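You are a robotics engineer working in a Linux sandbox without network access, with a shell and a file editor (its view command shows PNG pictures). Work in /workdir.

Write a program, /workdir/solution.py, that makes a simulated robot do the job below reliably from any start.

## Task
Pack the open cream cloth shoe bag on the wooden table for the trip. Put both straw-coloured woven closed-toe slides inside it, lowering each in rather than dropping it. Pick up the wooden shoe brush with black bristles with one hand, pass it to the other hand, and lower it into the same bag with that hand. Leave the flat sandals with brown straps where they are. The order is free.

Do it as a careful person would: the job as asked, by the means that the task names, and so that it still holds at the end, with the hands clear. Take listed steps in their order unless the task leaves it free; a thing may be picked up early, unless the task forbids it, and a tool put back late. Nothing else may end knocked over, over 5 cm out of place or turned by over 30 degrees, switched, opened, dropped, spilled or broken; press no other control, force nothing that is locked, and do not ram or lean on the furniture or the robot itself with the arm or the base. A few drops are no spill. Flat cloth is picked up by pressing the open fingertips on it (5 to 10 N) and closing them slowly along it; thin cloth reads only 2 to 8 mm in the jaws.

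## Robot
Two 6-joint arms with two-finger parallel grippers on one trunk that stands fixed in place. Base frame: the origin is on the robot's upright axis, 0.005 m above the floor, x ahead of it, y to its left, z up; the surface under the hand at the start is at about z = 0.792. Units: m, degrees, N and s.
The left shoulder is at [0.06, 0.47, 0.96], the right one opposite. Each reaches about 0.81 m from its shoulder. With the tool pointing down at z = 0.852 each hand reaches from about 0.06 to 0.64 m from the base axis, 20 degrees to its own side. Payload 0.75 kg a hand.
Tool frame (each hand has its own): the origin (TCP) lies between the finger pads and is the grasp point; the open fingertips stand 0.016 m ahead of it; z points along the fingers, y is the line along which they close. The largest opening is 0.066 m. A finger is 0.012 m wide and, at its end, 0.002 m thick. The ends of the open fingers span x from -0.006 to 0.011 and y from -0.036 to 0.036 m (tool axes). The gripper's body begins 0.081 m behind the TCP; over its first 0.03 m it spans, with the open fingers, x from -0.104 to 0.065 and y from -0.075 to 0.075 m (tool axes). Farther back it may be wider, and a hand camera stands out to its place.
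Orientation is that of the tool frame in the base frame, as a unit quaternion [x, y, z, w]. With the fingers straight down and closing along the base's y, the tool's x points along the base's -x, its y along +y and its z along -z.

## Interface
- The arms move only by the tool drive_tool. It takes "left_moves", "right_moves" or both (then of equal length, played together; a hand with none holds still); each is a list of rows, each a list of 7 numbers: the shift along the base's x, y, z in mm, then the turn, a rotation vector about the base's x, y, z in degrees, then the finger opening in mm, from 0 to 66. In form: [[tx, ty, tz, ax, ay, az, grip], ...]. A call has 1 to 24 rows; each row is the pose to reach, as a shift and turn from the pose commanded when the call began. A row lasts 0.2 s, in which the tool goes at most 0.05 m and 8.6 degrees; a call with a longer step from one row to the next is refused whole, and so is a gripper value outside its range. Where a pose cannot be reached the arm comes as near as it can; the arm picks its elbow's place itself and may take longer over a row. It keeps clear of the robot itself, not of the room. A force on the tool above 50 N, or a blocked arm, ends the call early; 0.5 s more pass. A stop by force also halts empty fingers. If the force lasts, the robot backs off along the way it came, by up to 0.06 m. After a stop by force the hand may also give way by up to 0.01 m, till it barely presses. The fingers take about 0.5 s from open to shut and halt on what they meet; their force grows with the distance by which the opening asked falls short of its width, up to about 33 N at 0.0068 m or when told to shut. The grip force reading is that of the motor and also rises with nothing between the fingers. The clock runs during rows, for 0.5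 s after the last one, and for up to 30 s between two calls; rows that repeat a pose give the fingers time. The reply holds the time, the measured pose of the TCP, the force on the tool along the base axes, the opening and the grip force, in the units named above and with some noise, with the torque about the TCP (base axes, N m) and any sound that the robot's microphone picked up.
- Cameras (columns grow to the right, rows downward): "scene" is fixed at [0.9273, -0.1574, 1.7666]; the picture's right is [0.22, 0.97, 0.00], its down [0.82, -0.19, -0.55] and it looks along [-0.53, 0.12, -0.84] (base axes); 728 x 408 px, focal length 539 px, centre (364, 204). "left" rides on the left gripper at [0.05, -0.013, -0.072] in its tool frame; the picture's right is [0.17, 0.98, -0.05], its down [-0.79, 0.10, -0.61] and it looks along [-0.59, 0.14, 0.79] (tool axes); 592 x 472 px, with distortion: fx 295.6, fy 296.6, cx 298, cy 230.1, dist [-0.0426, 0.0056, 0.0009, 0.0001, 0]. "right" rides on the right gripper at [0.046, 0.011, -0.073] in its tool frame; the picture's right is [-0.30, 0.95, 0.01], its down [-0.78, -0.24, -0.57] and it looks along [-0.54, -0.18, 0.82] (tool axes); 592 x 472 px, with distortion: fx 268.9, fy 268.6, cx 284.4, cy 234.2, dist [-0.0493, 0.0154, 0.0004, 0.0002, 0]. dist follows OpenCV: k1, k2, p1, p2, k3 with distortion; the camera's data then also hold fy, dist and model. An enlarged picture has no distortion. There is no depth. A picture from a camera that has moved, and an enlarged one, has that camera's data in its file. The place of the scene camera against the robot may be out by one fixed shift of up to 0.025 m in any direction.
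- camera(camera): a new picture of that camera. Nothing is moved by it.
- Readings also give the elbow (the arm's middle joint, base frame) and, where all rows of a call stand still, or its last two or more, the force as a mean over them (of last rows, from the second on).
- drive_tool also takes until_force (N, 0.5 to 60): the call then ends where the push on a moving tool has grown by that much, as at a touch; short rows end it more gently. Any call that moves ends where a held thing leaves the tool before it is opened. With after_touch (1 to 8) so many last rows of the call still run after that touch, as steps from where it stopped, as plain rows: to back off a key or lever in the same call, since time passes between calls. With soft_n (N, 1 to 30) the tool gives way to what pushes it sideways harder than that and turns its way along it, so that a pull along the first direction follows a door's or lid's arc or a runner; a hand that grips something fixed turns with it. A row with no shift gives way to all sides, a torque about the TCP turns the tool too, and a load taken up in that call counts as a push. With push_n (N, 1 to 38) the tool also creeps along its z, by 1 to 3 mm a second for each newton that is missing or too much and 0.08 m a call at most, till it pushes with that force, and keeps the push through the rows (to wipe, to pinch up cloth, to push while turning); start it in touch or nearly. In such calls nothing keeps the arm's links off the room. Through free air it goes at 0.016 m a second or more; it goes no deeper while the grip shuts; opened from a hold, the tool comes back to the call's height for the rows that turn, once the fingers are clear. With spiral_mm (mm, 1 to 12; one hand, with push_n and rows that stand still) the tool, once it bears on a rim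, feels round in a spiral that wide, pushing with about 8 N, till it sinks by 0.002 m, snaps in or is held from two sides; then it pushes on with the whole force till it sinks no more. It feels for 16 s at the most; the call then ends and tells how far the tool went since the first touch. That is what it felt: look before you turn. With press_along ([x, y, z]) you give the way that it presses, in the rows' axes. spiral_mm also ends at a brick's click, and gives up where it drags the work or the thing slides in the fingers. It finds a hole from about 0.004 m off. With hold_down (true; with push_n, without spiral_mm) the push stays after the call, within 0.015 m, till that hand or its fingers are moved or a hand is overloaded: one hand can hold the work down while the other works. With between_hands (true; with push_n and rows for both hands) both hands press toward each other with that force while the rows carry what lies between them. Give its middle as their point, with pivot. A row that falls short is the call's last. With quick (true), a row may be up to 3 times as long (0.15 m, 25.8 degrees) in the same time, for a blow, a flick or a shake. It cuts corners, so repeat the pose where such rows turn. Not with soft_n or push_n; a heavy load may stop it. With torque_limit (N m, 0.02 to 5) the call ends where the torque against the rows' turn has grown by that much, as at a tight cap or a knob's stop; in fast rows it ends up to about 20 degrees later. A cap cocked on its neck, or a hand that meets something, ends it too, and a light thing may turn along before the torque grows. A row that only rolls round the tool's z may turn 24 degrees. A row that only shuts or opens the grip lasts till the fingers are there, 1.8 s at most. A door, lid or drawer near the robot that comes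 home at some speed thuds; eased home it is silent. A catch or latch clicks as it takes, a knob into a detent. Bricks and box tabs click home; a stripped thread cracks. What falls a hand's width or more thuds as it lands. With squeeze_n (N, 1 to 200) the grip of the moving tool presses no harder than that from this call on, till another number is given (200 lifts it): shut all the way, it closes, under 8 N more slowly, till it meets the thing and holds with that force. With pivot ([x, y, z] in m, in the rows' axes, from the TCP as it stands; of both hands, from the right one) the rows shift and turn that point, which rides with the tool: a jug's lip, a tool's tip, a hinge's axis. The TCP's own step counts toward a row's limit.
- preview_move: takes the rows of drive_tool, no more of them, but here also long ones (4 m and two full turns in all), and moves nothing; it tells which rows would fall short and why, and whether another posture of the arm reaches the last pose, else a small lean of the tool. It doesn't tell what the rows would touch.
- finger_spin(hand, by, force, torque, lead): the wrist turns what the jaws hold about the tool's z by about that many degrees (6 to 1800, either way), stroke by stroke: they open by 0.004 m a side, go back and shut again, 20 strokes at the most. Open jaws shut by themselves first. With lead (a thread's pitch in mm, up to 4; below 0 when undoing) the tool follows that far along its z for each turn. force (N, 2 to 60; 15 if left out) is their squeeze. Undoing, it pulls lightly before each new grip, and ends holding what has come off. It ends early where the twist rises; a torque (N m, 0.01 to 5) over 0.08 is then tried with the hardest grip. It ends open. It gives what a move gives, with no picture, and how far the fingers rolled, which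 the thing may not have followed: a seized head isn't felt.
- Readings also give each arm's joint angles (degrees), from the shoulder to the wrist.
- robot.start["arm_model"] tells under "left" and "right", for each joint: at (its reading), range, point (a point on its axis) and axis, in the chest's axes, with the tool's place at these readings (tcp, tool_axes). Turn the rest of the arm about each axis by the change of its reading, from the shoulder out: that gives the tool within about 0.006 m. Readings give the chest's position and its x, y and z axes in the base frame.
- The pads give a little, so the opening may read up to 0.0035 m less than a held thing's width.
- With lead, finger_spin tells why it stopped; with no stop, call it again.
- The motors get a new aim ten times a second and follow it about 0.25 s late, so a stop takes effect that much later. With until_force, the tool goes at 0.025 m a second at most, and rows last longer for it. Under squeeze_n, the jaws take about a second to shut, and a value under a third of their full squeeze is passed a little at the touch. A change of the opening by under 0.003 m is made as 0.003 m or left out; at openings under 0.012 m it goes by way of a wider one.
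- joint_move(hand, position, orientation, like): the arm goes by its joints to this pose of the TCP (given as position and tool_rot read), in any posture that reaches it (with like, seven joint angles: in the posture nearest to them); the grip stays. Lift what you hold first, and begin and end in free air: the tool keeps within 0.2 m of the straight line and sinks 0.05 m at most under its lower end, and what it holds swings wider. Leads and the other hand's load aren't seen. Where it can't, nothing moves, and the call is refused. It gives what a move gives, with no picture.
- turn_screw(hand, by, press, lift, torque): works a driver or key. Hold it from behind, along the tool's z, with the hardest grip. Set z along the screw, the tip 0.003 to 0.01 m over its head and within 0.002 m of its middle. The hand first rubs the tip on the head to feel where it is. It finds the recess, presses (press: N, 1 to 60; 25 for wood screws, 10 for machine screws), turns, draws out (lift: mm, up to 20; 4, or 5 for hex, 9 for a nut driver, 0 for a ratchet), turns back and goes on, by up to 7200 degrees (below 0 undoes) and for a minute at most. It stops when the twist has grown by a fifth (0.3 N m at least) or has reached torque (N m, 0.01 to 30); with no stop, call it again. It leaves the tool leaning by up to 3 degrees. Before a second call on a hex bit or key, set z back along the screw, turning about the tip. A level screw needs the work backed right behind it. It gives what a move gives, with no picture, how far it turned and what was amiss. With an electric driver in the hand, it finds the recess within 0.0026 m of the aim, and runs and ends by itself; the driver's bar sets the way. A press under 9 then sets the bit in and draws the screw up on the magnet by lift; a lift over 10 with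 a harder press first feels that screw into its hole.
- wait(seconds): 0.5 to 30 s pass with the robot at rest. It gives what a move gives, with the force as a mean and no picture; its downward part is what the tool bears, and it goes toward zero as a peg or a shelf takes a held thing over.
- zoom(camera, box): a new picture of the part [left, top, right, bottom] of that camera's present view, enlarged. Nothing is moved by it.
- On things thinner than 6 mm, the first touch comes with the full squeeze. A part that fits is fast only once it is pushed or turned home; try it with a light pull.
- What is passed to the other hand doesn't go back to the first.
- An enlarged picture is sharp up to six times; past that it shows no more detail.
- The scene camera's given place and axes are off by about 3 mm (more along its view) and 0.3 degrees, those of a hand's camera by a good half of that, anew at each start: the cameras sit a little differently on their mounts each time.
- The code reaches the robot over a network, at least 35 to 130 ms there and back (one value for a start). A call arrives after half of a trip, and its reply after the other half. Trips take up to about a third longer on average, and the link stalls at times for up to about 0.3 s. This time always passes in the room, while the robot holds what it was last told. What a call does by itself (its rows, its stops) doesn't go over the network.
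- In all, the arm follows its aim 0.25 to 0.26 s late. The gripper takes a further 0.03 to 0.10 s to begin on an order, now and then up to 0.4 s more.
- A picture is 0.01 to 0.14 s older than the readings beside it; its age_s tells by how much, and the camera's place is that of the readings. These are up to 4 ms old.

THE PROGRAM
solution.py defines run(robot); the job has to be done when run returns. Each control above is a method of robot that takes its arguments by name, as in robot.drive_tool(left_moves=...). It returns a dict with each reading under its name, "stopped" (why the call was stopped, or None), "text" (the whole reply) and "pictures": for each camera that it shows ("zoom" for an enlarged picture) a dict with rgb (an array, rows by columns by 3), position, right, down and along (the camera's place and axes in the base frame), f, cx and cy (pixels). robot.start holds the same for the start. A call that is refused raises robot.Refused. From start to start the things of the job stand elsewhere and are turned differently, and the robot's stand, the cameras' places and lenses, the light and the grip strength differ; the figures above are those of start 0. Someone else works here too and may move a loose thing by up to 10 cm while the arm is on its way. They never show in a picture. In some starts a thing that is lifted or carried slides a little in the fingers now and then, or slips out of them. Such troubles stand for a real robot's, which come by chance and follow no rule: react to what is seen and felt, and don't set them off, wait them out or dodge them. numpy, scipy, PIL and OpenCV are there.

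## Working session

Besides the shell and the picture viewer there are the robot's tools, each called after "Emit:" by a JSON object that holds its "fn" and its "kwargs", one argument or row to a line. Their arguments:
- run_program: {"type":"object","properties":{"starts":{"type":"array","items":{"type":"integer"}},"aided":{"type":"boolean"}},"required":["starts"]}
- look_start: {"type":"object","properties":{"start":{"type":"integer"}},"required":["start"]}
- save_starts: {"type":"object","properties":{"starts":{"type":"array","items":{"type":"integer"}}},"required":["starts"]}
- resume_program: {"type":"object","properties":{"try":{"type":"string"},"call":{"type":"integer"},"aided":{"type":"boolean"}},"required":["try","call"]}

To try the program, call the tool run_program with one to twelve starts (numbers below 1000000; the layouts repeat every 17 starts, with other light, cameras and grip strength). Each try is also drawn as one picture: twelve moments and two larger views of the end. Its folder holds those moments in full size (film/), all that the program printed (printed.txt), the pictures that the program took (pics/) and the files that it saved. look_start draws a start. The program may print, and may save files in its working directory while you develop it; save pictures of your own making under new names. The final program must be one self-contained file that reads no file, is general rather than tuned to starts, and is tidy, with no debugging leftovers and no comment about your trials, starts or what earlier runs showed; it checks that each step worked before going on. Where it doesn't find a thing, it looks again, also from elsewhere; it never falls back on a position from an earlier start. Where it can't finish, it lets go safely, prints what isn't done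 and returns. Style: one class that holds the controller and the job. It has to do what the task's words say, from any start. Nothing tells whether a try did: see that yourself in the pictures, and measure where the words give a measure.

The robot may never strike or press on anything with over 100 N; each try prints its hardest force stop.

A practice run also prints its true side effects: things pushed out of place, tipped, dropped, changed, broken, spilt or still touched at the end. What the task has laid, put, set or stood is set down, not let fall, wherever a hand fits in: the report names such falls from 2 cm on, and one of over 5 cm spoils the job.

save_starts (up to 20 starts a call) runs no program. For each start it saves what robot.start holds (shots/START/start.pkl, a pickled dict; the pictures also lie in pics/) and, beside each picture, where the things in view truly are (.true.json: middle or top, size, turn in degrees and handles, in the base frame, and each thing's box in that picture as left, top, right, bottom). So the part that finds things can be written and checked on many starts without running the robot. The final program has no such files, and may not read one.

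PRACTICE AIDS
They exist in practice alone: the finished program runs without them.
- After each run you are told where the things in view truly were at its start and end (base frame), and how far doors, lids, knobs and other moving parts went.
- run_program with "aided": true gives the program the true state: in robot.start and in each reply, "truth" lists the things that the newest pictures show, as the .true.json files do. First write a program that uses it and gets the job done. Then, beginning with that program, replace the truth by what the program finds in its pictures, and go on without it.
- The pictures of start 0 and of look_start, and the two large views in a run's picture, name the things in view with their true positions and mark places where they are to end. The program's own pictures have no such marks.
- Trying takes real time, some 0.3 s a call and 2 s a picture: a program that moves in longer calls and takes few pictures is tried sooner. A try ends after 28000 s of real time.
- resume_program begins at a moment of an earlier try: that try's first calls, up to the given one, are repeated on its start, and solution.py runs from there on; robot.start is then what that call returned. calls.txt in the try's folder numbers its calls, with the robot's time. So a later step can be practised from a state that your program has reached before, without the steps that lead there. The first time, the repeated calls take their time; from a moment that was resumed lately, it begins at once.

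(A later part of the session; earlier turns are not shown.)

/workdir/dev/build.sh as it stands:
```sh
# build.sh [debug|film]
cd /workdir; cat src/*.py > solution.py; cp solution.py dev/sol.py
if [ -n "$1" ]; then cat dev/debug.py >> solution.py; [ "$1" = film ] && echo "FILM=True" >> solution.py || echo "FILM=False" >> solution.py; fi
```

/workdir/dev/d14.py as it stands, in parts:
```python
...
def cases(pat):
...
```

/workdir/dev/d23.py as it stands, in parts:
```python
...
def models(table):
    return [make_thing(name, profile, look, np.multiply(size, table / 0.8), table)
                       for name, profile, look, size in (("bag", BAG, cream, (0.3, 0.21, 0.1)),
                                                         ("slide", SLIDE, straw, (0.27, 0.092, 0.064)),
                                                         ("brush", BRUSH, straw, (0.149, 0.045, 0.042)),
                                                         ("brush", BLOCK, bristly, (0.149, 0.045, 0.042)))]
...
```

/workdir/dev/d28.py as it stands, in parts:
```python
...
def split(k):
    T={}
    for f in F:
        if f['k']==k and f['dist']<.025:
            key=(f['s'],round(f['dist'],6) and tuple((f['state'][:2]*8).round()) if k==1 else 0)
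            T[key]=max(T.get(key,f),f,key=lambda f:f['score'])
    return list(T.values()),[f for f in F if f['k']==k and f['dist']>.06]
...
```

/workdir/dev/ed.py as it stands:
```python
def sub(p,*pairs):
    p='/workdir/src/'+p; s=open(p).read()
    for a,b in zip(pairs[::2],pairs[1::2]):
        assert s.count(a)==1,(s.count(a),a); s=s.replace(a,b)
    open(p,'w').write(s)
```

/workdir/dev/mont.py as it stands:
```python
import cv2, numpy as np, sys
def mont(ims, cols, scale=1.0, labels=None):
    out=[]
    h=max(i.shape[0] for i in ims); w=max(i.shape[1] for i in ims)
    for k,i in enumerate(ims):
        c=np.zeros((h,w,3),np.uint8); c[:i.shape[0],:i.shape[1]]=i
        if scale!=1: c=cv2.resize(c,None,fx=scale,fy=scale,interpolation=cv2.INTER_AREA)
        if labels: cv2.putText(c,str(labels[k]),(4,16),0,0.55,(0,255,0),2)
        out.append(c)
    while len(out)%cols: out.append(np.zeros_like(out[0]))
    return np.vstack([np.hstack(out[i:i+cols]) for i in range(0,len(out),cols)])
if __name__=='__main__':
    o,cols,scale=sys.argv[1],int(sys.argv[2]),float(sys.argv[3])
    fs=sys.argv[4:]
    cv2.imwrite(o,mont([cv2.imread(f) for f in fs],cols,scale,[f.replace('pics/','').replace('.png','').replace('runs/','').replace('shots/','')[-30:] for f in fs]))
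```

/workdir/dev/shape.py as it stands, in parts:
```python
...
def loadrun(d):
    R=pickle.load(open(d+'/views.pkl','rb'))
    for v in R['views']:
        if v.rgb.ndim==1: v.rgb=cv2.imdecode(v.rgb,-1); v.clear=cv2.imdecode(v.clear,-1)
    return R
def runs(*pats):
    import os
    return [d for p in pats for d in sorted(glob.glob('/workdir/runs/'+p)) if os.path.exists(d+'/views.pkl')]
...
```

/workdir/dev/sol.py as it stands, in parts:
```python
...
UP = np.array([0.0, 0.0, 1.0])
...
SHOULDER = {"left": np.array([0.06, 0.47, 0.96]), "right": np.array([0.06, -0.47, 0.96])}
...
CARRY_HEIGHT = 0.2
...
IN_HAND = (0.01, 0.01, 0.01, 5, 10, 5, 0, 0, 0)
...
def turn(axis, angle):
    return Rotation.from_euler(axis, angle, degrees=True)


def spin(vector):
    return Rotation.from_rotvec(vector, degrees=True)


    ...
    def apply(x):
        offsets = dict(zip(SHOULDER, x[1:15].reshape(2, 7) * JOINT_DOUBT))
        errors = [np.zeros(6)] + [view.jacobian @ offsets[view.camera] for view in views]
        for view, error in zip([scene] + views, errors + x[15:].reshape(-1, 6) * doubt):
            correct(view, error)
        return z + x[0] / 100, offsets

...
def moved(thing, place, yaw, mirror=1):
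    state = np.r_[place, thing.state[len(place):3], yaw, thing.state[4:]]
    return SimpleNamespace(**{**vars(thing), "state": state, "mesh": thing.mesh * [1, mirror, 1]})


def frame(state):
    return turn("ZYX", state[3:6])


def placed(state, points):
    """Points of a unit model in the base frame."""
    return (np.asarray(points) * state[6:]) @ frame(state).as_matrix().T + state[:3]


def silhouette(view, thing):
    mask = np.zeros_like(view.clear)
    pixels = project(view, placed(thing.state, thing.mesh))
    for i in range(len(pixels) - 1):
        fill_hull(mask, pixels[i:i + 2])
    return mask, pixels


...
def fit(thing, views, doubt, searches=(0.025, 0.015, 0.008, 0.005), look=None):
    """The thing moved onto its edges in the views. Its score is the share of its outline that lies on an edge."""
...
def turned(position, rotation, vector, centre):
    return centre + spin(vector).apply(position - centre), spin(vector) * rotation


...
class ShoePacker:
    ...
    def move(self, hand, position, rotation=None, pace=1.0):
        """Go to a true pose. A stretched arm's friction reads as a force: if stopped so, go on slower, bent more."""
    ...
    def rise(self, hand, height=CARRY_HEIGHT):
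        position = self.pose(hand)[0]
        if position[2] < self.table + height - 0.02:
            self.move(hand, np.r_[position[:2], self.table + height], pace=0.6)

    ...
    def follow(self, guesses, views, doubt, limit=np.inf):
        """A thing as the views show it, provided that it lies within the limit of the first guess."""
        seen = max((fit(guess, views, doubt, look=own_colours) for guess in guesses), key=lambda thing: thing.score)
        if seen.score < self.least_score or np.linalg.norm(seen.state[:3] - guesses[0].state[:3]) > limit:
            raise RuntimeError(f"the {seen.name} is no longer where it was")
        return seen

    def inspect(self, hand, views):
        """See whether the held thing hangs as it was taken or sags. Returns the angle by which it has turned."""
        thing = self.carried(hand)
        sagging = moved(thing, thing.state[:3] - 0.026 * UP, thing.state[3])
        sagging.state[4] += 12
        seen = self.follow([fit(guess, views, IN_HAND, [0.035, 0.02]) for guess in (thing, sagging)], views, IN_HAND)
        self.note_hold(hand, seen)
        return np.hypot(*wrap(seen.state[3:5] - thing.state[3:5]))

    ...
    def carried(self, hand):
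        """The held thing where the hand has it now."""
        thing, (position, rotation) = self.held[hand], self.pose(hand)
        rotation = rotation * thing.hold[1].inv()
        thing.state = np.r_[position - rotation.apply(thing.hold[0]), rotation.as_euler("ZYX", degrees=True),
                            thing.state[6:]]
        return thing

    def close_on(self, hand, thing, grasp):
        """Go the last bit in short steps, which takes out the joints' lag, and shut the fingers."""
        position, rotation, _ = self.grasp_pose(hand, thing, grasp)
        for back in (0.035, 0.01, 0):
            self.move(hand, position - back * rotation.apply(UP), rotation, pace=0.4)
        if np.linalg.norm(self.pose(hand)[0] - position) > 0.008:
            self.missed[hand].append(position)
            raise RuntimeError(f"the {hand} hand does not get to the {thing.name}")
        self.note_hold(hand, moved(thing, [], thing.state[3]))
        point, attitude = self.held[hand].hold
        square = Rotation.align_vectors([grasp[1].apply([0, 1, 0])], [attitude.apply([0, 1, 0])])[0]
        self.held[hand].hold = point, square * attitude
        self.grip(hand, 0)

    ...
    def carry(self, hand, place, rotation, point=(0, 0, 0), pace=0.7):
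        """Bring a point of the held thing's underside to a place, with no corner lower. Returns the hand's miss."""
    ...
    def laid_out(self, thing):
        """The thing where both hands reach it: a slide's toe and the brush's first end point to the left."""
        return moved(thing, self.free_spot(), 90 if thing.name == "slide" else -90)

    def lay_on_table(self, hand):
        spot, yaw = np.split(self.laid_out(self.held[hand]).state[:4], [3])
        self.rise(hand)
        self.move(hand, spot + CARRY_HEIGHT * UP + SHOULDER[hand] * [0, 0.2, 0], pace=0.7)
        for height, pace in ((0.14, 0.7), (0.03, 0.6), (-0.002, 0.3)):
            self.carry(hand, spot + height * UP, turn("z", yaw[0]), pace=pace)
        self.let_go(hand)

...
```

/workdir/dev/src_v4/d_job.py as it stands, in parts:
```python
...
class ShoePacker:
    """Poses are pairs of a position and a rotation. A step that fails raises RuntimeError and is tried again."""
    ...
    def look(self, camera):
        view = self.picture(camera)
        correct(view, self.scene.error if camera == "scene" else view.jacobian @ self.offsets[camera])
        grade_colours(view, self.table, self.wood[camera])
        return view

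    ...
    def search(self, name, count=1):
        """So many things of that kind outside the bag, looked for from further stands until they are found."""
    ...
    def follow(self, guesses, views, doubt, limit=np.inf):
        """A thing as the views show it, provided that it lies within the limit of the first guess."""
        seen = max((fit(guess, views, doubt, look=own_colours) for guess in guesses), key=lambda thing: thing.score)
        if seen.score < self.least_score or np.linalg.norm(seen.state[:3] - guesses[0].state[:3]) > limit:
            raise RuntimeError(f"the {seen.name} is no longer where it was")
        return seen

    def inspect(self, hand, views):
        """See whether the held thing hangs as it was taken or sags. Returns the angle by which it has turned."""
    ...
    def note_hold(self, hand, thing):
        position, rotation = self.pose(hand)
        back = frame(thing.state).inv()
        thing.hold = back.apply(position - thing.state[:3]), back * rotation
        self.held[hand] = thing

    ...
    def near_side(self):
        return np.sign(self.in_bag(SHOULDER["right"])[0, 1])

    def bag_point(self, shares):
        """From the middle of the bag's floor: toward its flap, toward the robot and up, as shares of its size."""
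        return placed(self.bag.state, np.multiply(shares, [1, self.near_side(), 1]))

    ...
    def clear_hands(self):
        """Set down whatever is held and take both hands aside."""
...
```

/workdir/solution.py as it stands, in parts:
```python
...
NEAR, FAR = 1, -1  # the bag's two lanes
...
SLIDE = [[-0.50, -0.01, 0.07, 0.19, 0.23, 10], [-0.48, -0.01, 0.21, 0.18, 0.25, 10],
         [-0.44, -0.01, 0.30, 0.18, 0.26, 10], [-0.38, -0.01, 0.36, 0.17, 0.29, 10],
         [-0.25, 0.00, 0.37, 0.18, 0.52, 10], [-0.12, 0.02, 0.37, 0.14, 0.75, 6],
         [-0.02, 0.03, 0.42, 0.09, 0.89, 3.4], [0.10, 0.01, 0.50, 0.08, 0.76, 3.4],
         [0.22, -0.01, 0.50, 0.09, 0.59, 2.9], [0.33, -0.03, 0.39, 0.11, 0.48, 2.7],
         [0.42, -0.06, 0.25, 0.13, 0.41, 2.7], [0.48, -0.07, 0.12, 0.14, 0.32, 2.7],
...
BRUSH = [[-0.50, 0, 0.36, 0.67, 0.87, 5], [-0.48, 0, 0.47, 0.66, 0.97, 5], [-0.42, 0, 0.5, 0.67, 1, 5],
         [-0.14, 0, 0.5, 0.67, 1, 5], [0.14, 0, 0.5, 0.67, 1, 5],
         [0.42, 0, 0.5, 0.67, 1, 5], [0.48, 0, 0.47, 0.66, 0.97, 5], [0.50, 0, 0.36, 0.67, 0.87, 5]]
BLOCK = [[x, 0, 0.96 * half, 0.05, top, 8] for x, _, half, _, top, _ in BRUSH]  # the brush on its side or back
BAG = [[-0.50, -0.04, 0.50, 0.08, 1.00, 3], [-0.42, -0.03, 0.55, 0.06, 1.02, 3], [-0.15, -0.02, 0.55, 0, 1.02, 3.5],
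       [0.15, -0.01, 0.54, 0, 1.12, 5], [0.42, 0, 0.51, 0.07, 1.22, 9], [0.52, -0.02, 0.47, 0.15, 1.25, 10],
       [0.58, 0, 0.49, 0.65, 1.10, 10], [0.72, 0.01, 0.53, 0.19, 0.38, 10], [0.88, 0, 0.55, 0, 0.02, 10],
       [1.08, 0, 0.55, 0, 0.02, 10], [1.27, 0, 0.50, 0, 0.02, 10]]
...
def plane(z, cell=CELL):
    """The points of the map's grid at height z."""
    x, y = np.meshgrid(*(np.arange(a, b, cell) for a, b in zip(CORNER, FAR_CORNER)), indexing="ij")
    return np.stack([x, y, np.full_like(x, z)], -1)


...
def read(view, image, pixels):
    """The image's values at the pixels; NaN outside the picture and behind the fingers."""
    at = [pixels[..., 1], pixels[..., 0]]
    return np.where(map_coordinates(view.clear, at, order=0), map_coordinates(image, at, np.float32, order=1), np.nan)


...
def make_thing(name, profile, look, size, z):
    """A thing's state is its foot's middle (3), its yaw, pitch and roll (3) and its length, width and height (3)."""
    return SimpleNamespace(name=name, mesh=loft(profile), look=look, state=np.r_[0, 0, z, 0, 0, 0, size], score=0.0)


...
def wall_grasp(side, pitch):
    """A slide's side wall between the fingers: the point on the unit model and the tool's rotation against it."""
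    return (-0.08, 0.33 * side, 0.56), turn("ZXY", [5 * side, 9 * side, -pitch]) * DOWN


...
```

Emit:
{"fn": "run_program", "kwargs": {
  "starts": [300,301,302,303,304,305,306,307,308]
}}

```text
start 300: the program ran to its end; ended at 544 s after 235 calls; force stops 0; side effects: none; picture: runs/036_start300/film.png
truly, at the start (base frame, m): left woven slide middle [0.394, -0.445, 0.838], turned -102.0 degrees; shoe bag middle [0.678, -0.135, 0.843]; right woven slide middle [0.402, -0.045, 0.838], turned 147.0 degrees; shoe brush middle [0.682, 0.268, 0.828], turned 47.0 degrees
truly, at the end (base frame, m): left woven slide middle [0.635, -0.236, 0.838], turned 92.0 degrees; shoe bag middle [0.675, -0.134, 0.843]; right woven slide middle [0.733, -0.232, 0.838], turned 90.0 degrees; shoe brush middle [0.705, -0.321, 0.85], turned -2.0 degrees
truly, parts that move: wash case lid turns from 0 (shut) to 110 (open) degrees: -0 at the start, -0 to -0 on the way, -0 at the end

start 301: the program ran to its end; ended at 482 s after 202 calls; force stops 3, the hardest at 50 N; side effects: none; picture: runs/036_start301/film.png
truly, at the start (base frame, m): left woven slide middle [0.378, -0.248, 0.832], turned 84.0 degrees; shoe bag middle [0.637, -0.119, 0.834]; right woven slide middle [0.337, 0.09, 0.832], turned 140.0 degrees; shoe brush middle [0.549, 0.322, 0.821], turned 89.0 degrees
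truly, at the end (base frame, m): left woven slide middle [0.685, -0.217, 0.832], turned 95.0 degrees; shoe bag middle [0.632, -0.125, 0.829]; right woven slide middle [0.593, -0.221, 0.832], turned 92.0 degrees; shoe brush middle [0.66, -0.314, 0.845], turned 2.0 degrees
truly, parts that move: wash case lid turns from 0 (shut) to 110 (open) degrees: -0 at the start, -0 to -0 on the way, -0 at the end

start 302: the program ran to its end; ended at 733 s after 263 calls; force stops 0; side effects: slide r lies mostly off the cloth; picture: runs/036_start302/film.png
truly, at the start (base frame, m): left woven slide middle [0.286, -0.295, 0.734], turned -94.0 degrees; shoe bag middle [0.532, -0.128, 0.738]; right woven slide middle [0.263, -0.006, 0.734], turned -95.0 degrees; shoe brush middle [0.417, 0.255, 0.726], turned 3.0 degrees; lid middle [0.622, 0.353, 0.79], turned -163.0 degrees
truly, at the end (base frame, m): left woven slide middle [0.571, -0.213, 0.734], turned 86.0 degrees; shoe bag middle [0.518, -0.136, 0.73]; right woven slide middle [0.299, -0.015, 0.734], turned 84.0 degrees; shoe brush middle [0.537, -0.285, 0.746], turned 166.0 degrees; shampoo bottle middle [0.521, 0.439, 0.797], turned -170.0 degrees; left sandal plait middle [0.462, -0.437, 0.718], its own corners [[0.454, -0.491, 0.717], [0.47, -0.491, 0.717], [0.47, -0.438, 0.717], [0.454, -0.438, 0.717]], 77% lying open; left sandal inner strap middle [0.523, -0.486, 0.729], its own corners [[0.565, -0.487, 0.727], [0.564, -0.479, 0.727], [0.484, -0.485, 0.716], [0.485, -0.493, 0.716]], 100% lying open; left braided sandal middle [0.501, -0.466, 0.718], turned 0.0 degrees; left sandal outer strap middle [0.525, -0.455, 0.719], its own corners [[0.563, -0.476, 0.727], [0.566, -0.468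, 0.727], [0.486, -0.433, 0.716], [0.483, -0.441, 0.716]], 100% lying open; right sandal plait middle [0.453, -0.612, 0.718], its own corners [[0.467, -0.559, 0.717], [0.452, -0.557, 0.717], [0.445, -0.61, 0.717], [0.461, -0.612, 0.717]], 75% lying open; right sandal inner strap middle [0.519, -0.57, 0.729], its own corners [[0.559, -0.582, 0.727], [0.561, -0.574, 0.727], [0.482, -0.559, 0.716], [0.481, -0.567, 0.716]], 100% lying open; right braided sandal middle [0.495, -0.587, 0.718], turned -7.0 degrees; lid middle [0.622, 0.353, 0.79], turned -163.0 degrees
truly, parts that move: shampoo bottle flip lid turns from 0 (shut) to 150 (open) degrees: -0 at the start, -0 to -0 on the way, -0 at the end; wash case lid turns from 0 (shut) to 110 (open) degrees: -0 at the start, -0 to -0 on the way, -0 at the end
While packing the first slide: the slide is no longer where it was
While packing the second slide: the slide has turned in the fingers
While packing the second slide: the right arm stopped in row 17 (right hand): the arm was blocked; the commanded pose is now the measured one
While packing the second slide: the right arm stopped in row 17 (right hand): the arm was blocked; the commanded pose is now the measured one
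While packing the second slide: the right arm stopped in row 17 (right hand): the arm was blocked; the commanded pose is now the measured one
While packing the second slide: the right arm stopped in row 17 (right hand): the arm was blocked; the commanded pose is now the measured one
While packing the second slide: the slide is not in the right hand
Not done: packing the second slide

start 303: the program ran to its end; ended at 548 s after 232 calls; force stops 0; side effects: none; picture: runs/036_start303/film.png
truly, at the start (base frame, m): left woven slide middle [0.373, -0.353, 0.83], turned 99.0 degrees; shoe bag middle [0.676, -0.126, 0.835]; right woven slide middle [0.297, 0.167, 0.83], turned -79.0 degrees; shoe brush middle [0.643, 0.212, 0.821], turned 3.0 degrees
truly, at the end (base frame, m): left woven slide middle [0.729, -0.223, 0.83], turned 98.0 degrees; shoe bag middle [0.677, -0.125, 0.835]; right woven slide middle [0.63, -0.228, 0.834], turned 95.0 degrees; shoe brush middle [0.706, -0.319, 0.846], turned -177.0 degrees
truly, parts that move: wash case lid turns from 0 (shut) to 110 (open) degrees: -0 at the start, -0 to -0 on the way, -0 at the end

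start 304: the program ran to its end; ended at 485 s after 202 calls; force stops 0; side effects: none; picture: runs/036_start304/film.png
truly, at the start (base frame, m): left woven slide middle [0.297, -0.325, 0.82], turned -94.0 degrees; shoe bag middle [0.677, -0.18, 0.822]; right woven slide middle [0.403, -0.014, 0.82], turned -127.0 degrees; shoe brush middle [0.596, 0.25, 0.807], turned 146.0 degrees
truly, at the end (base frame, m): left woven slide middle [0.721, -0.277, 0.821], turned 90.0 degrees; shoe bag middle [0.676, -0.18, 0.821]; right woven slide middle [0.623, -0.27, 0.821], turned 83.0 degrees; shoe brush middle [0.672, -0.365, 0.83], turned -10.0 degrees
truly, parts that move: wash case lid turns from 0 (shut) to 110 (open) degrees: -0 at the start, -0 to -0 on the way, -0 at the end

start 305: the program ran to its end; ended at 567 s after 250 calls; force stops 0; side effects: none; picture: runs/036_start305/film.png
truly, at the start (base frame, m): left woven slide middle [0.453, -0.184, 0.833], turned 93.0 degrees; shoe bag middle [0.709, -0.13, 0.836]; right woven slide middle [0.333, -0.043, 0.833], turned 84.0 degrees; shoe brush middle [0.592, 0.24, 0.822], turned 67.0 degrees
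truly, at the end (base frame, m): left woven slide middle [0.667, -0.231, 0.838], turned 95.0 degrees; shoe bag middle [0.693, -0.131, 0.836]; right woven slide middle [0.752, -0.226, 0.834], turned 89.0 degrees; shoe brush middle [0.728, -0.316, 0.851], turned -8.0 degrees
truly, parts that move: wash case lid turns from 0 (shut) to 110 (open) degrees: -0 at the start, -0 to -0 on the way, -0 at the end

start 306: the program ran to its end; ended at 537 s after 231 calls; force stops 0; side effects: none; picture: runs/036_start306/film.png
truly, at the start (base frame, m): left woven slide middle [0.367, -0.362, 0.822], turned -48.0 degrees; shoe bag middle [0.671, -0.094, 0.827]; right woven slide middle [0.407, 0.032, 0.822], turned 152.0 degrees; shoe brush middle [0.558, 0.292, 0.813], turned 75.0 degrees
truly, at the end (base frame, m): left woven slide middle [0.709, -0.192, 0.822], turned 90.0 degrees; shoe bag middle [0.667, -0.094, 0.827]; right woven slide middle [0.615, -0.191, 0.826], turned 89.0 degrees; shoe brush middle [0.684, -0.283, 0.839], turned -5.0 degrees
truly, parts that move: wash case lid turns from 0 (shut) to 110 (open) degrees: -0 at the start, -0 to -0 on the way, -0 at the end

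start 307: the program ran to its end; ended at 486 s after 201 calls; force stops 0; side effects: none; picture: runs/036_start307/film.png
truly, at the start (base frame, m): left woven slide middle [0.316, -0.109, 0.77], turned -33.0 degrees; shoe bag middle [0.569, -0.05, 0.771]; right woven slide middle [0.32, 0.059, 0.77], turned 170.0 degrees; shoe brush middle [0.497, 0.3, 0.758], turned -152.0 degrees
truly, at the end (base frame, m): left woven slide middle [0.617, -0.138, 0.77], turned 92.0 degrees; shoe bag middle [0.57, -0.053, 0.771]; right woven slide middle [0.531, -0.138, 0.77], turned 91.0 degrees; shoe brush middle [0.589, -0.221, 0.78], turned -5.0 degrees; left sandal plait middle [0.524, -0.375, 0.751], its own corners [[0.52, -0.431, 0.75], [0.536, -0.43, 0.75], [0.532, -0.375, 0.75], [0.515, -0.376, 0.75]], 77% lying open; right sandal plait middle [0.528, -0.556, 0.751], its own corners [[0.539, -0.5, 0.75], [0.522, -0.499, 0.75], [0.52, -0.554, 0.75], [0.536, -0.555, 0.75]], 75% lying open
truly, parts that move: wash case lid turns from 0 (shut) to 110 (open) degrees: -0 at the start, -0 to -0 on the way, -0 at the end

start 308: the program ran to its end; ended at 511 s after 220 calls; force stops 0; side effects: none; picture: runs/036_start308/film.png
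truly, at the start (base frame, m): left woven slide middle [0.428, -0.164, 0.747], turned -60.0 degrees; shoe bag middle [0.622, -0.063, 0.751]; right woven slide middle [0.335, 0.173, 0.747], turned 57.0 degrees; shoe brush middle [0.534, 0.323, 0.739], turned -7.0 degrees; lid middle [0.644, 0.473, 0.854], turned -127.0 degrees
truly, at the end (base frame, m): left woven slide middle [0.672, -0.142, 0.747], turned 98.0 degrees; shoe bag middle [0.621, -0.063, 0.751]; right woven slide middle [0.585, -0.159, 0.747], turned 95.0 degrees; shoe brush middle [0.659, -0.233, 0.76], turned -174.0 degrees; lid middle [0.644, 0.473, 0.854], turned -127.0 degrees
truly, parts that move: wash case lid turns from 0 (shut) to 110 (open) degrees: -0 at the start, -0 to -0 on the way, -0 at the end; parcel scale tare button slides from 0 (shut) to 2 (open) mm: -0 at the start, -0 to -0 on the way, -0 at the end
While packing the second slide: the slide is no longer where it was
```

View /workdir/runs/036_start302/film.png

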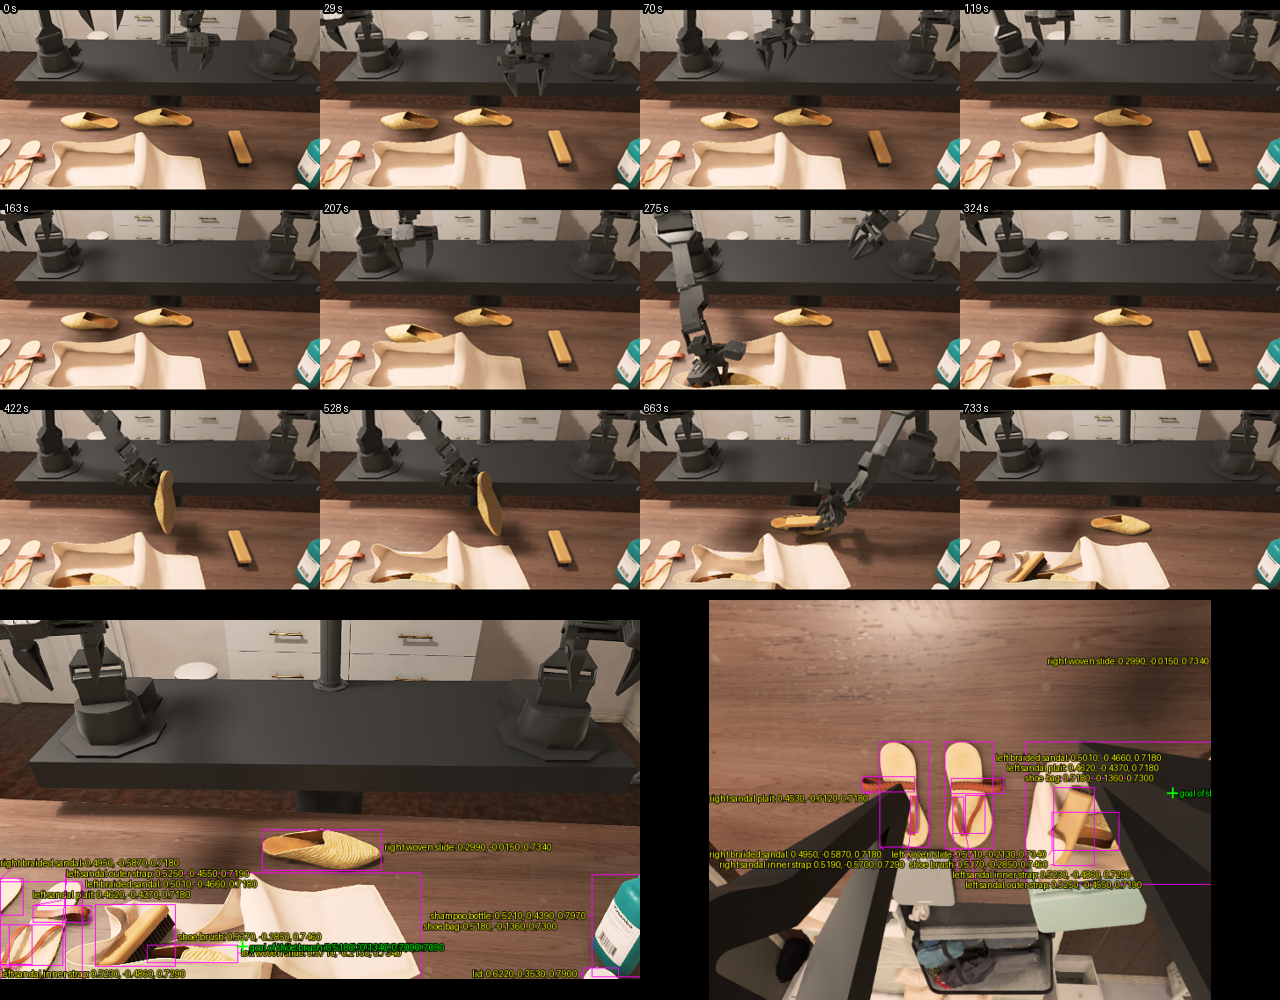

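```bash
cd /workdir/runs; grep -v "drive_tool$\|camera$" 036_start302/calls.txt 036_start301/calls.txt | cut -c1-250; ls 036_start302 036_start302/film
```

```text
036_start302:
calls.txt
film
film.png
pics
printed.txt
solution.py

036_start302/film:
00_0s.png
01_29s.png
02_70s.png
03_119s.png
04_163s.png
05_207s.png
06_275s.png
07_324s.png
08_422s.png
09_528s.png
10_663s.png
11_733s.png
```

```bash
cd /workdir && sh dev/build.sh debug; sed -n 150,200p runs/036_start302/calls.txt | tr '\n' ';'; ls runs/036_start302/pics/*.png | sed 's/.*\///' | tr '\n' ' '
```

```text
150 375.9 s camera;151 376.0 s camera;152 380.6 s drive_tool;153 383.0 s drive_tool;154 385.9 s drive_tool;155 388.5 s drive_tool;156 394.0 s drive_tool;157 399.4 s drive_tool;158 404.9 s drive_tool;159 410.3 s drive_tool;160 415.9 s drive_tool;161 419.8 s drive_tool;162 422.3 s drive_tool;163 424.3 s drive_tool;164 430.1 s drive_tool;165 435.7 s drive_tool;166 438.9 s drive_tool;167 441.7 s drive_tool;168 447.2 s drive_tool;169 452.7 s drive_tool;170 458.3 s drive_tool;171 463.8 s drive_tool;172 469.2 s drive_tool;173 473.1 s drive_tool;174 475.5 s drive_tool;175 477.6 s drive_tool;176 483.0 s drive_tool;177 488.4 s drive_tool;178 491.9 s drive_tool;179 494.5 s drive_tool;180 500.0 s drive_tool;181 505.4 s drive_tool;182 510.9 s drive_tool;183 516.3 s drive_tool;184 521.7 s drive_tool;185 525.7 s drive_tool;186 528.1 s drive_tool;187 530.2 s drive_tool;188 535.8 s drive_tool;189 541.2 s drive_tool;190 544.6 s drive_tool;191 547.3 s drive_tool;192 552.8 s drive_tool;193 558.2 s drive_tool;194 563.6 s drive_tool;195 569.0 s drive_tool;196 574.5 s drive_tool;197 578.4 s drive_tool;198 580.9 s drive_tool;199 582.9 s drive_tool;200 588.4 s drive_tool;000_left.png 000_right.png 000_scene.png 005_left.png 007_left.png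 010_left.png 014_left.png 017_left.png 021_left.png 024_left.png 027_right.png 030_right.png 032_right.png 036_right.png 039_right.png 043_right.png 046_right.png 048_scene.png 051_left.png 053_left.png 057_right.png 059_right.png 061_scene.png 065_right.png 070_left.png 073_left.png 076_right.png 079_right.png 081_scene.png 085_right.png 087_right.png 095_left.png 097_left.png 100_right.png 103_right.png 105_scene.png 110_right.png 112_right.png 114_right.png 127_left.png 128_scene.png 144_right.png 148_scene.png 150_left.png 152_left.png 155_right.png 157_right.png 160_scene.png 164_right.png 166_right.png 168_right.png 180_left.png 181_scene.png 248_left.png 250_left.png 254_right.png 256_right.png 258_scene.png 261_left.png 263_left.png 265_left.png 278_left.png 279_right.png 302_right.png 
```

Emit:
{"fn": "run_program", "kwargs": {
  "starts": [302,301,305],
  "aided": true
}}

```text
start 302: the program ran to its end; ended at 541 s after 223 calls; force stops 0; side effects: none; picture: runs/037_start302/film.png
truly, at the start (base frame, m): left woven slide middle [0.286, -0.295, 0.734], turned -94.0 degrees; shoe bag middle [0.532, -0.128, 0.738]; right woven slide middle [0.263, -0.006, 0.734], turned -95.0 degrees; shoe brush middle [0.417, 0.255, 0.726], turned 3.0 degrees; lid middle [0.622, 0.353, 0.79], turned -163.0 degrees
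truly, at the end (base frame, m): left woven slide middle [0.569, -0.213, 0.734], turned 86.0 degrees; shoe bag middle [0.528, -0.132, 0.733]; right woven slide middle [0.488, -0.209, 0.735], turned 86.0 degrees; shoe brush middle [0.542, -0.29, 0.747], turned 172.0 degrees; shampoo bottle middle [0.521, 0.439, 0.797], turned -170.0 degrees; left sandal plait middle [0.462, -0.437, 0.718], its own corners [[0.454, -0.491, 0.717], [0.47, -0.491, 0.717], [0.47, -0.438, 0.717], [0.454, -0.438, 0.717]], 77% lying open; left sandal inner strap middle [0.523, -0.486, 0.729], its own corners [[0.565, -0.487, 0.727], [0.564, -0.479, 0.727], [0.484, -0.485, 0.716], [0.485, -0.493, 0.716]], 100% lying open; left braided sandal middle [0.501, -0.466, 0.718], turned 0.0 degrees; left sandal outer strap middle [0.525, -0.455, 0.719], its own corners [[0.563, -0.476, 0.727], [0.566, -0.468, 0.727], [0.486, -0.433, 0.716], [0.483, -0.441, 0.716]], 100% lying open; right sandal plait middle [0.453, -0.612, 0.718], its own corners [[0.467, -0.559, 0.717], [0.452, -0.557, 0.717], [0.445, -0.61, 0.717], [0.461, -0.612, 0.717]], 75% lying open; right sandal inner strap middle [0.519, -0.57, 0.729], its own corners [[0.559, -0.582, 0.727], [0.561, -0.574, 0.727], [0.482, -0.559, 0.716], [0.481, -0.567, 0.716]], 100% lying open; right braided sandal middle [0.495, -0.587, 0.718], turned -7.0 degrees; lid middle [0.622, 0.353, 0.79], turned -163.0 degrees
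truly, parts that move: shampoo bottle flip lid turns from 0 (shut) to 150 (open) degrees: -0 at the start, -0 to -0 on the way, -0 at the end; wash case lid turns from 0 (shut) to 110 (open) degrees: -0 at the start, -0 to -0 on the way, -0 at the end
While packing the second slide: the slide is no longer where it was

start 301: the program ran to its end; ended at 478 s after 202 calls; force stops 2, the hardest at 50 N; side effects: none; picture: runs/037_start301/film.png
truly, at the start (base frame, m): left woven slide middle [0.378, -0.248, 0.832], turned 84.0 degrees; shoe bag middle [0.637, -0.119, 0.834]; right woven slide middle [0.337, 0.09, 0.832], turned 140.0 degrees; shoe brush middle [0.549, 0.322, 0.821], turned 89.0 degrees
truly, at the end (base frame, m): left woven slide middle [0.687, -0.218, 0.832], turned 93.0 degrees; shoe bag middle [0.636, -0.12, 0.834]; right woven slide middle [0.593, -0.222, 0.832], turned 91.0 degrees; shoe brush middle [0.659, -0.313, 0.845], turned -1.0 degrees
truly, parts that move: wash case lid turns from 0 (shut) to 110 (open) degrees: -0 at the start, -0 to -0 on the way, -0 at the end

start 305: the program ran to its end; ended at 516 s after 229 calls; force stops 0; side effects: none; picture: runs/037_start305/film.png
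truly, at the start (base frame, m): left woven slide middle [0.453, -0.184, 0.833], turned 93.0 degrees; shoe bag middle [0.709, -0.13, 0.836]; right woven slide middle [0.333, -0.043, 0.833], turned 84.0 degrees; shoe brush middle [0.592, 0.24, 0.822], turned 67.0 degrees
truly, at the end (base frame, m): left woven slide middle [0.668, -0.23, 0.838], turned 95.0 degrees; shoe bag middle [0.699, -0.131, 0.836]; right woven slide middle [0.755, -0.229, 0.834], turned 90.0 degrees; shoe brush middle [0.747, -0.319, 0.849], turned -3.0 degrees
truly, parts that move: wash case lid turns from 0 (shut) to 110 (open) degrees: -0 at the start, -0 to -0 on the way, -0 at the end
```

```bash
cd /workdir/dev && python3 - <<'E'
import glob,cv2
from mont import mont
d='/workdir/runs/036_start302/'
fs=['pics/164_right','pics/166_right','pics/168_right','pics/180_left','pics/181_scene','film/08_422s']
cv2.imwrite('/tmp/a.jpg',mont([cv2.resize(cv2.imread(d+f+'.png'),(640,430)) for f in fs],3,1,fs))
E
grep -n "stopped" -B6 -A3 ../runs/037_start301/trace.txt | cut -c1-230
```

```text
293-      err [ 1. -1. -2.] tilt 23 [-0.  0. -1.]
294-   #119 r t 283.3 [0.3686, 0.0979, 0.8447] F [-14.8, -25.4, 1.4] gap 0.042 q [59, 56, 0, 44, 9, 61, -85]   
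295-      err [-0.  2.  3.] tilt 24 [ 0. -0.  0.]
296-   #120 r t 284.8 [0.3694, 0.0999, 0.8316] F [-15.8, -28.1, 1.9] gap 0.042 q [59, 57, 0, 43, 10, 60, -85]   
297-      err [ 0. -0. -1.] tilt 24 [ 0. -0. -0.]
298-   #121 r t 286.2 [0.3693, 0.1014, 0.8328] F [-17.9, -29.9, 1.4] gap 0.0063 q [59, 57, 0, 43, 10, 60, -84]   
299:   #122 r t 288.0 [0.3687, 0.0946, 0.8367] F [10.2, 14.8, 2.8] gap 0.0057 q [59, 56, 0, 46, 10, 59, -85] stopped in row 6 (right hand): the force on the tool passed its limit at 50 N (the readings are from after the stop); the
300:]] | stops so far: 1, the hardest at 50 N | stopped in row 6 (right hand): the force on the tool passed its limit at 50 N (the readings are from after the stop); the commanded pose is now the measured one
301:   #123 r t 290.5 [0.3672, 0.0897, 0.8367] F [-15.9, -25.9, -2.9] gap 0.0057 q [58, 55, 0, 47, 10, 60, -85] stopped in row 10 (right hand): the force on the tool passed its limit at 50 N (the readings are from after the stop);
302:] | stops so far: 2, the hardest at 50 N | stopped in row 10 (right hand): the force on the tool passed its limit at 50 N (the readings are from after the stop); the commanded pose is now the measured one
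303-   #124 r t 295.9 [0.3766, 0.1036, 0.9731] F [-0.4, -1.8, -13.9] gap 0.0057 q [58, 41, 0, 52, 13, 53, -88]   
304-   #125 r t 296.7 [0.3766, 0.1035, 0.9735] F [3.0, 2.7, -12.6] gap 0.0057 q [58, 41, 0, 52, 13, 53, -88]   
305-      err [  7.   0. -21.] tilt 38 
```

View /tmp/a.jpg

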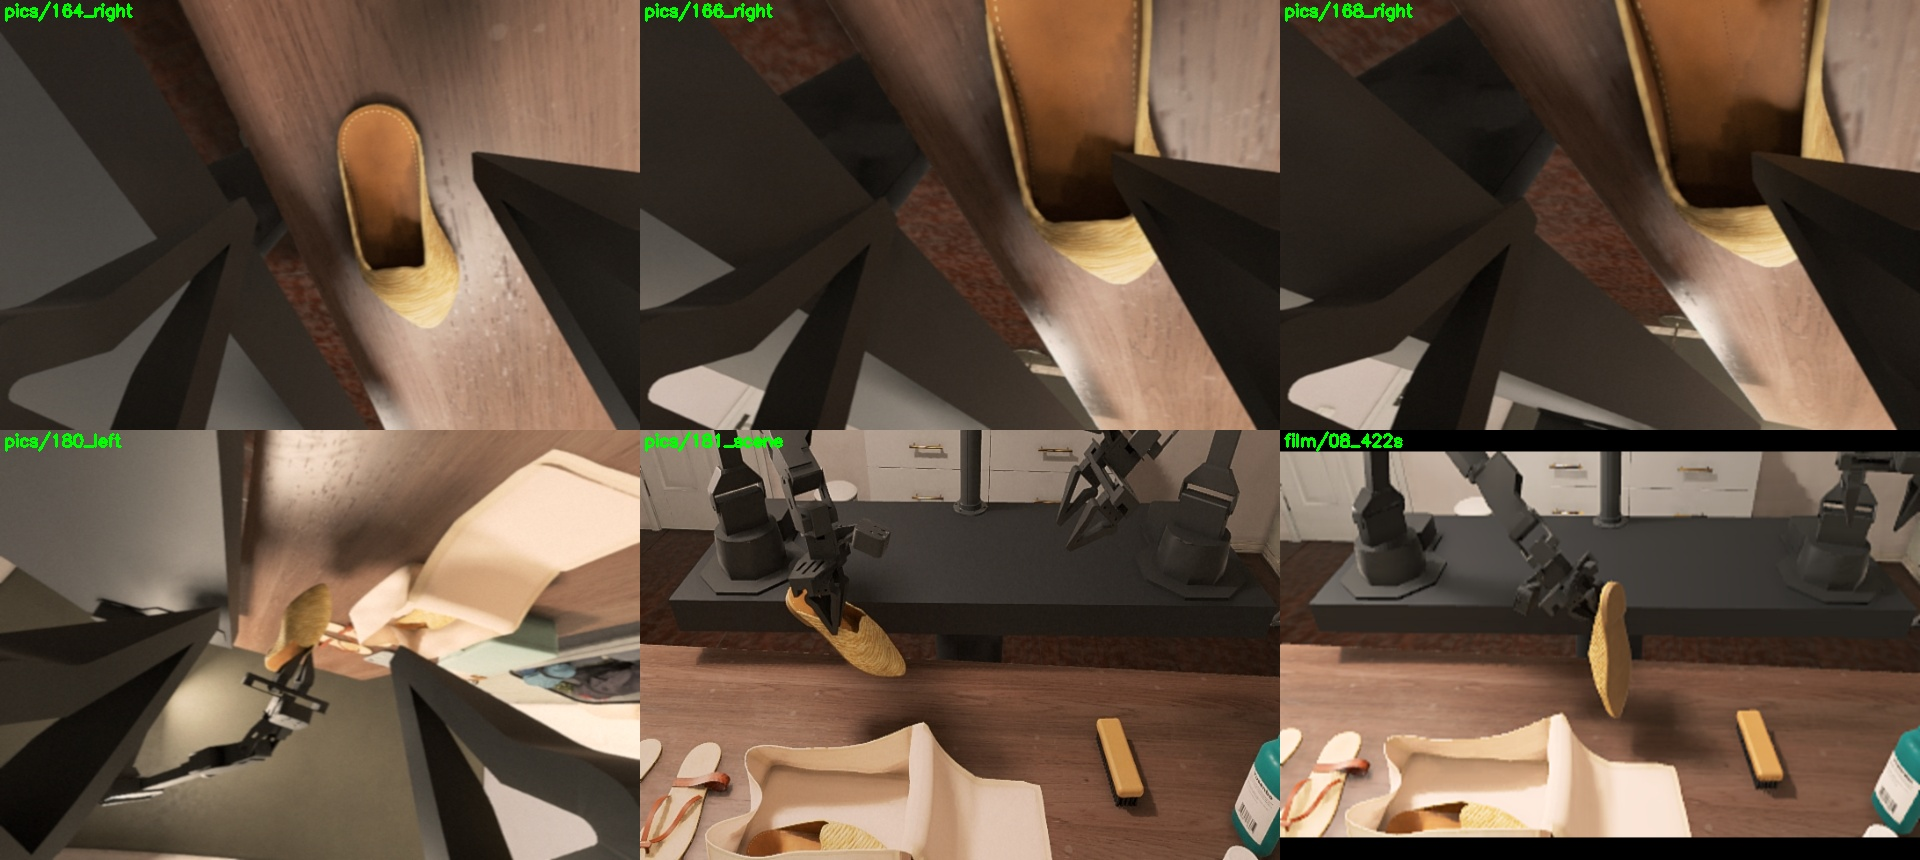

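```bash
cd /workdir/dev && python3 - <<'E'
from ed import sub
sub('d_job.py',
'''        """See whether the held thing hangs as it was taken or sags. Returns the angle by which it has turned."""
        thing = self.carried(hand)
        sagging = moved(thing, thing.state[:3] - 0.026 * UP, thing.state[3])
        sagging.state[4] += 12
        seen = self.follow([fit(guess, views, IN_HAND, [0.035, 0.02]) for guess in (thing, sagging)], views, IN_HAND)
''','''        """See how the held thing hangs in the fingers. Returns the angle by which it has turned there."""
        thing = self.carried(hand)
        guesses = [fit(sagged(thing, angle), views, IN_HAND, [0.035, 0.02]) for angle in (0, 15, 30, 50)]
        seen = self.follow(guesses, views, IN_HAND)
''',
'''        self.held[hand].hold = point, square * attitude
''','''        self.held[hand].hold = self.held[hand].first_hold = point, square * attitude
''',
'''        spot, yaw = np.split(self.laid_out(self.held[hand]).state[:4], [3])
        self.rise(hand)
        self.move(hand, spot + CARRY_HEIGHT * UP + SHOULDER[hand] * [0, 0.2, 0], pace=0.7)
        for height, pace in ((0.14, 0.7), (0.03, 0.6), (-0.002, 0.3)):
            self.carry(hand, spot + height * UP, turn("z", yaw[0]), pace=pace)
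''','''        """A thing that sags in the fingers is set down on its lower end first, so that the table levels it."""
        thing = self.held[hand]
        goal = self.laid_out(thing).state
        goal[4:6] = 0
        sag = (thing.first_hold[1] * thing.hold[1].inv()).as_rotvec(degrees=True)
        end = (0.5 * np.sign(round(sag[1])), 0, 0)
        self.rise(hand)
        self.move(hand, goal[:3] + CARRY_HEIGHT * UP + SHOULDER[hand] * [0, 0.2, 0], pace=0.7)
        for height, share, pace in ((0.14, 0, 0.7), (0.03, 1, 0.6), (0.005, 0.5, 0.3), (-0.002, 0, 0.3)):
            thing.hold = thing.hold[0], spin(-share * sag) * thing.first_hold[1]
            self.carry(hand, placed(goal, end) + height * UP, frame(goal) * spin(share * sag), end, pace)
''')
sub('c_fit.py','''def silhouette(view, thing):''','''def sagged(thing, angle):
    """A held thing pitched about the fingers, and slid down in them a little as it goes."""
    result = moved(thing, [], thing.state[3])
    result.state[[2, 4]] += -0.0007 * min(angle, 20), angle
    result.state[:3] += frame(thing.state).apply(thing.hold[0]) - frame(result.state).apply(thing.hold[0])
    return result


def silhouette(view, thing):''')
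E
sh build.sh; head -12 cal1.py; cat > d32.py <<'E'
from d14 import *
from sol import sagged
from multiprocessing import Pool
def one(pat):
    cv2.setNumThreads(1); o=[]
    for d,n,vs,th,t,ok in cases(pat):
        if len(vs)!=2: continue
        th.state=list(vs[1].held.values())[0].copy(); r=[]; S=[]
        th.hold=[np.multiply((-.29,0,.75) if th.name=='brush' else (-.08,-.33,.56),th.state[6:])]
        for k in (0,15,30,50):
            f=fit(fit(sagged(th,k),vs,IN_HAND,[.035,.02]),vs,IN_HAND,look=own_colours); S.append(f)
            r.append(f'{f.score:.2f} {((placed(f.state,[0,0,.6])-t["centre"])*1000).round().astype(int).tolist()} p{f.state[4]:.0f} r{f.state[5]:.0f}')
        b=max(S,key=lambda f:f.score)
        if t['tilt']>14 or np.linalg.norm(b.state[:3]-S[0].state[:3])>.003 or abs(b.state[3:6]-S[0].state[3:6]).max()>3: o.append(f'{d} {n} {th.name} tilt {t["tilt"]} | '+' | '.join(r))
        else: o.append('.')
    return o
if __name__=='__main__':
    with Pool(2) as p:
        for o in p.imap(one,[d.split('/')[-1] for d in runs(*sys.argv[1:])]):
            for l in o: print(l,end='' if l=='.' else '\n')
E
grep -l "turned in" ../runs/*/printed.txt; timeout 560 python3 d32.py '034_*' '035_*' '037_*' $(grep -l "turned in" ../runs/*/printed.txt | cut -d/ -f3)
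```

```text
import pickle,glob,os,time,sys
from sol import *
def load(d):
    L=pickle.load(open(f'{d}/log.pkl','rb')); out=[]; T={}; rd=None
    for tag,o in L:
        for t in o.get('truth',[]): T[t['name']]=t
        if 'time_s' in o: rd=o
        for n,p in o['pictures'].items():
            if n in('left','right'):
                tcp=np.array(rd[n+'_position']); v=make_view(p,tcp); v.rot=Rotation.from_quat(rd[n+'_tool_rot']); hide_fingers(v,tcp,v.rot,rd[n+'_finger_gap'])
            else: v=make_view(p)
            v.name=n; v.tag=tag; v.T=dict(T); out.append(v)
../runs/017_start10/printed.txt
../runs/026_start2/printed.txt
../runs/029_start200/printed.txt
../runs/029_start201/printed.txt
../runs/032_start213/printed.txt
../runs/034_start143/printed.txt
../runs/034_start149/printed.txt
../runs/036_start302/printed.txt
....34_start143 220 slide tilt 23 | 0.85 [3, 2, 6] p20 r13 | 0.86 [2, 2, 5] p20 r13 | 0.87 [3, 2, 5] p20 r14 | 0.86 [3, 2, 5] p20 r13
...34_start148 138 slide tilt 6 | 0.67 [5, 0, 13] p4 r8 | 0.75 [6, -1, 10] p4 r7 | 0.35 [-2, 29, 4] p13 r0 | 0.27 [1, 33, 3] p43 r-4
.34_start149 83 slide tilt 25 | 0.85 [6, 3, 8] p24 r8 | 0.87 [6, 3, 7] p24 r8 | 0.85 [6, 3, 7] p24 r8 | 0.86 [6, 3, 7] p25 r7
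.....34_start150 258 brush tilt 5 | 0.94 [-1, 3, 5] p4 r1 | 0.94 [-1, 3, 5] p4 r0 | 0.97 [0, 9, -3] p9 r-1 | 0.91 [0, 12, -5] p9 r-7
.....34_start152 229 brush tilt 9 | 0.73 [3, -4, 21] p-5 r0 | 1.00 [4, -1, 4] p9 r1 | 1.00 [4, -1, 4] p9 r1 | 0.63 [4, 22, -24] p39 r-9
..34_start153 160 slide tilt 9 | 0.73 [-2, -6, 6] p2 r7 | 0.77 [-2, -6, 6] p2 r7 | 0.81 [-1, -10, 5] p3 r3 | 0.37 [8, 18, -13] p25 r1
....multiprocessing.pool.RemoteTraceback: 
"""
Traceback (most recent call last):
  File "/workdir/dev/d32.py", line 6, in one
    for d,n,vs,th,t,ok in cases(pat):
                          ~~~~~^^^^^
  File "/workdir/dev/d14.py", line 12, in cases
    name=l.split()[1].split('[')[0]; st=np.array(eval(l[l.index('['):l.index(']')+1])); v=V[n]; grade_colours(v,z,v.wood)
                                                        ~~~~~~~^^^^^
ValueError: substring not found
"""

The above exception was the direct cause of the following exception:

Traceback (most recent call last):
  File "/workdir/dev/d32.py", line 19, in <module>
    for o in p.imap(one,[d.split('/')[-1] for d in runs(*sys.argv[1:])]):
             ~~~~~~^^^^^^^^^^^^^^^^^^^^^^^^^^^^^^^^^^^^^^^^^^^^^^^^^^^^^
ValueError: substring not found
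```

```bash
cd /workdir/dev && python3 - <<'E'
from ed import sub
sub('d_job.py',
'''        """A thing as the views show it, provided that it lies within the limit of the first guess."""
        seen = max((fit(guess, views, doubt, look=own_colours) for guess in guesses), key=lambda thing: thing.score)
''','''        """A thing as the views show it, provided that it lies within the limit of the first and likeliest guess."""
        fits = [fit(guess, views, doubt, look=own_colours) for guess in guesses]
        seen = fits[np.argmax([thing.score - 0.04 * i for i, thing in enumerate(fits)])]
''','(0, 15, 30, 50)','(0, 15, 40, 65)')
E
cat > resume.py <<'E'
"""resume.py run : append a harness that starts at the slide's inspection, with the calibration of that traced run"""
from shape import *
import re
d='/workdir/runs/'+sys.argv[1]; R=loadrun(d); T=open(d+'/trace.txt').read()
off=re.search(r'-> table \S+ (\{.*\})',T)[1]
wood={v.name:v.wood.tolist() for v in R['views'][:15]}; err=[v for v in R['views'] if v.name=='scene'][-1].error.tolist()
open('/workdir/solution.py','a').write(f'''
def _resumed(self):
    self.table={R['table']}; self.offsets={{h:np.array(o) for h,o in {off}.items()}}; self.wood={{h:np.array(o) for h,o in {wood}.items()}}
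    self.scene=SimpleNamespace(error=np.array({err})); table=self.table
    self.models = [make_thing(name, profile, look, np.multiply(size, table / 0.8), table) for name, profile, look, size in (("bag", BAG, cream, (0.3, 0.21, 0.1)),("slide", SLIDE, straw, (0.27, 0.092, 0.064)),("brush", BRUSH, straw, (0.149, 0.045, 0.042)),("brush", BLOCK, bristly, (0.149, 0.045, 0.042)))]
    self.bag=moved(self.models[0],[],0); self.bag.state=np.array({R['bag'].tolist()}); self.least_score=.5
    self.room=np.ones(plane(0).shape[:2]); self.opening['right']=0; self.lanes_used={{FAR}} if {sys.argv[3]}==2 else set()
    s=moved(self.models[1],self.bag_point([0,1.15,0])+.16*UP,self.bag.state[3],{sys.argv[2]}); self.note_hold('right',s)
    s.hold=s.first_hold=np.multiply(wall_grasp(-self.near_side(),0)[0],s.state[6:]),s.hold[1]
    print('turned',self.inspect('right',[self.look('left'),self.look('scene')]))
    c=ShoePacker.carry
    def cc(self,*a,**k):
        r=c(self,*a,**k); self.look('scene'); return r
    ShoePacker.carry=cc; self.clear_hands(); ShoePacker.carry=c
    _run(self)
_run=ShoePacker.run; ShoePacker.run=_resumed
''')
E
sh build.sh debug && python3 resume.py 037_start302 -1 2
```

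```text
(no output)
```

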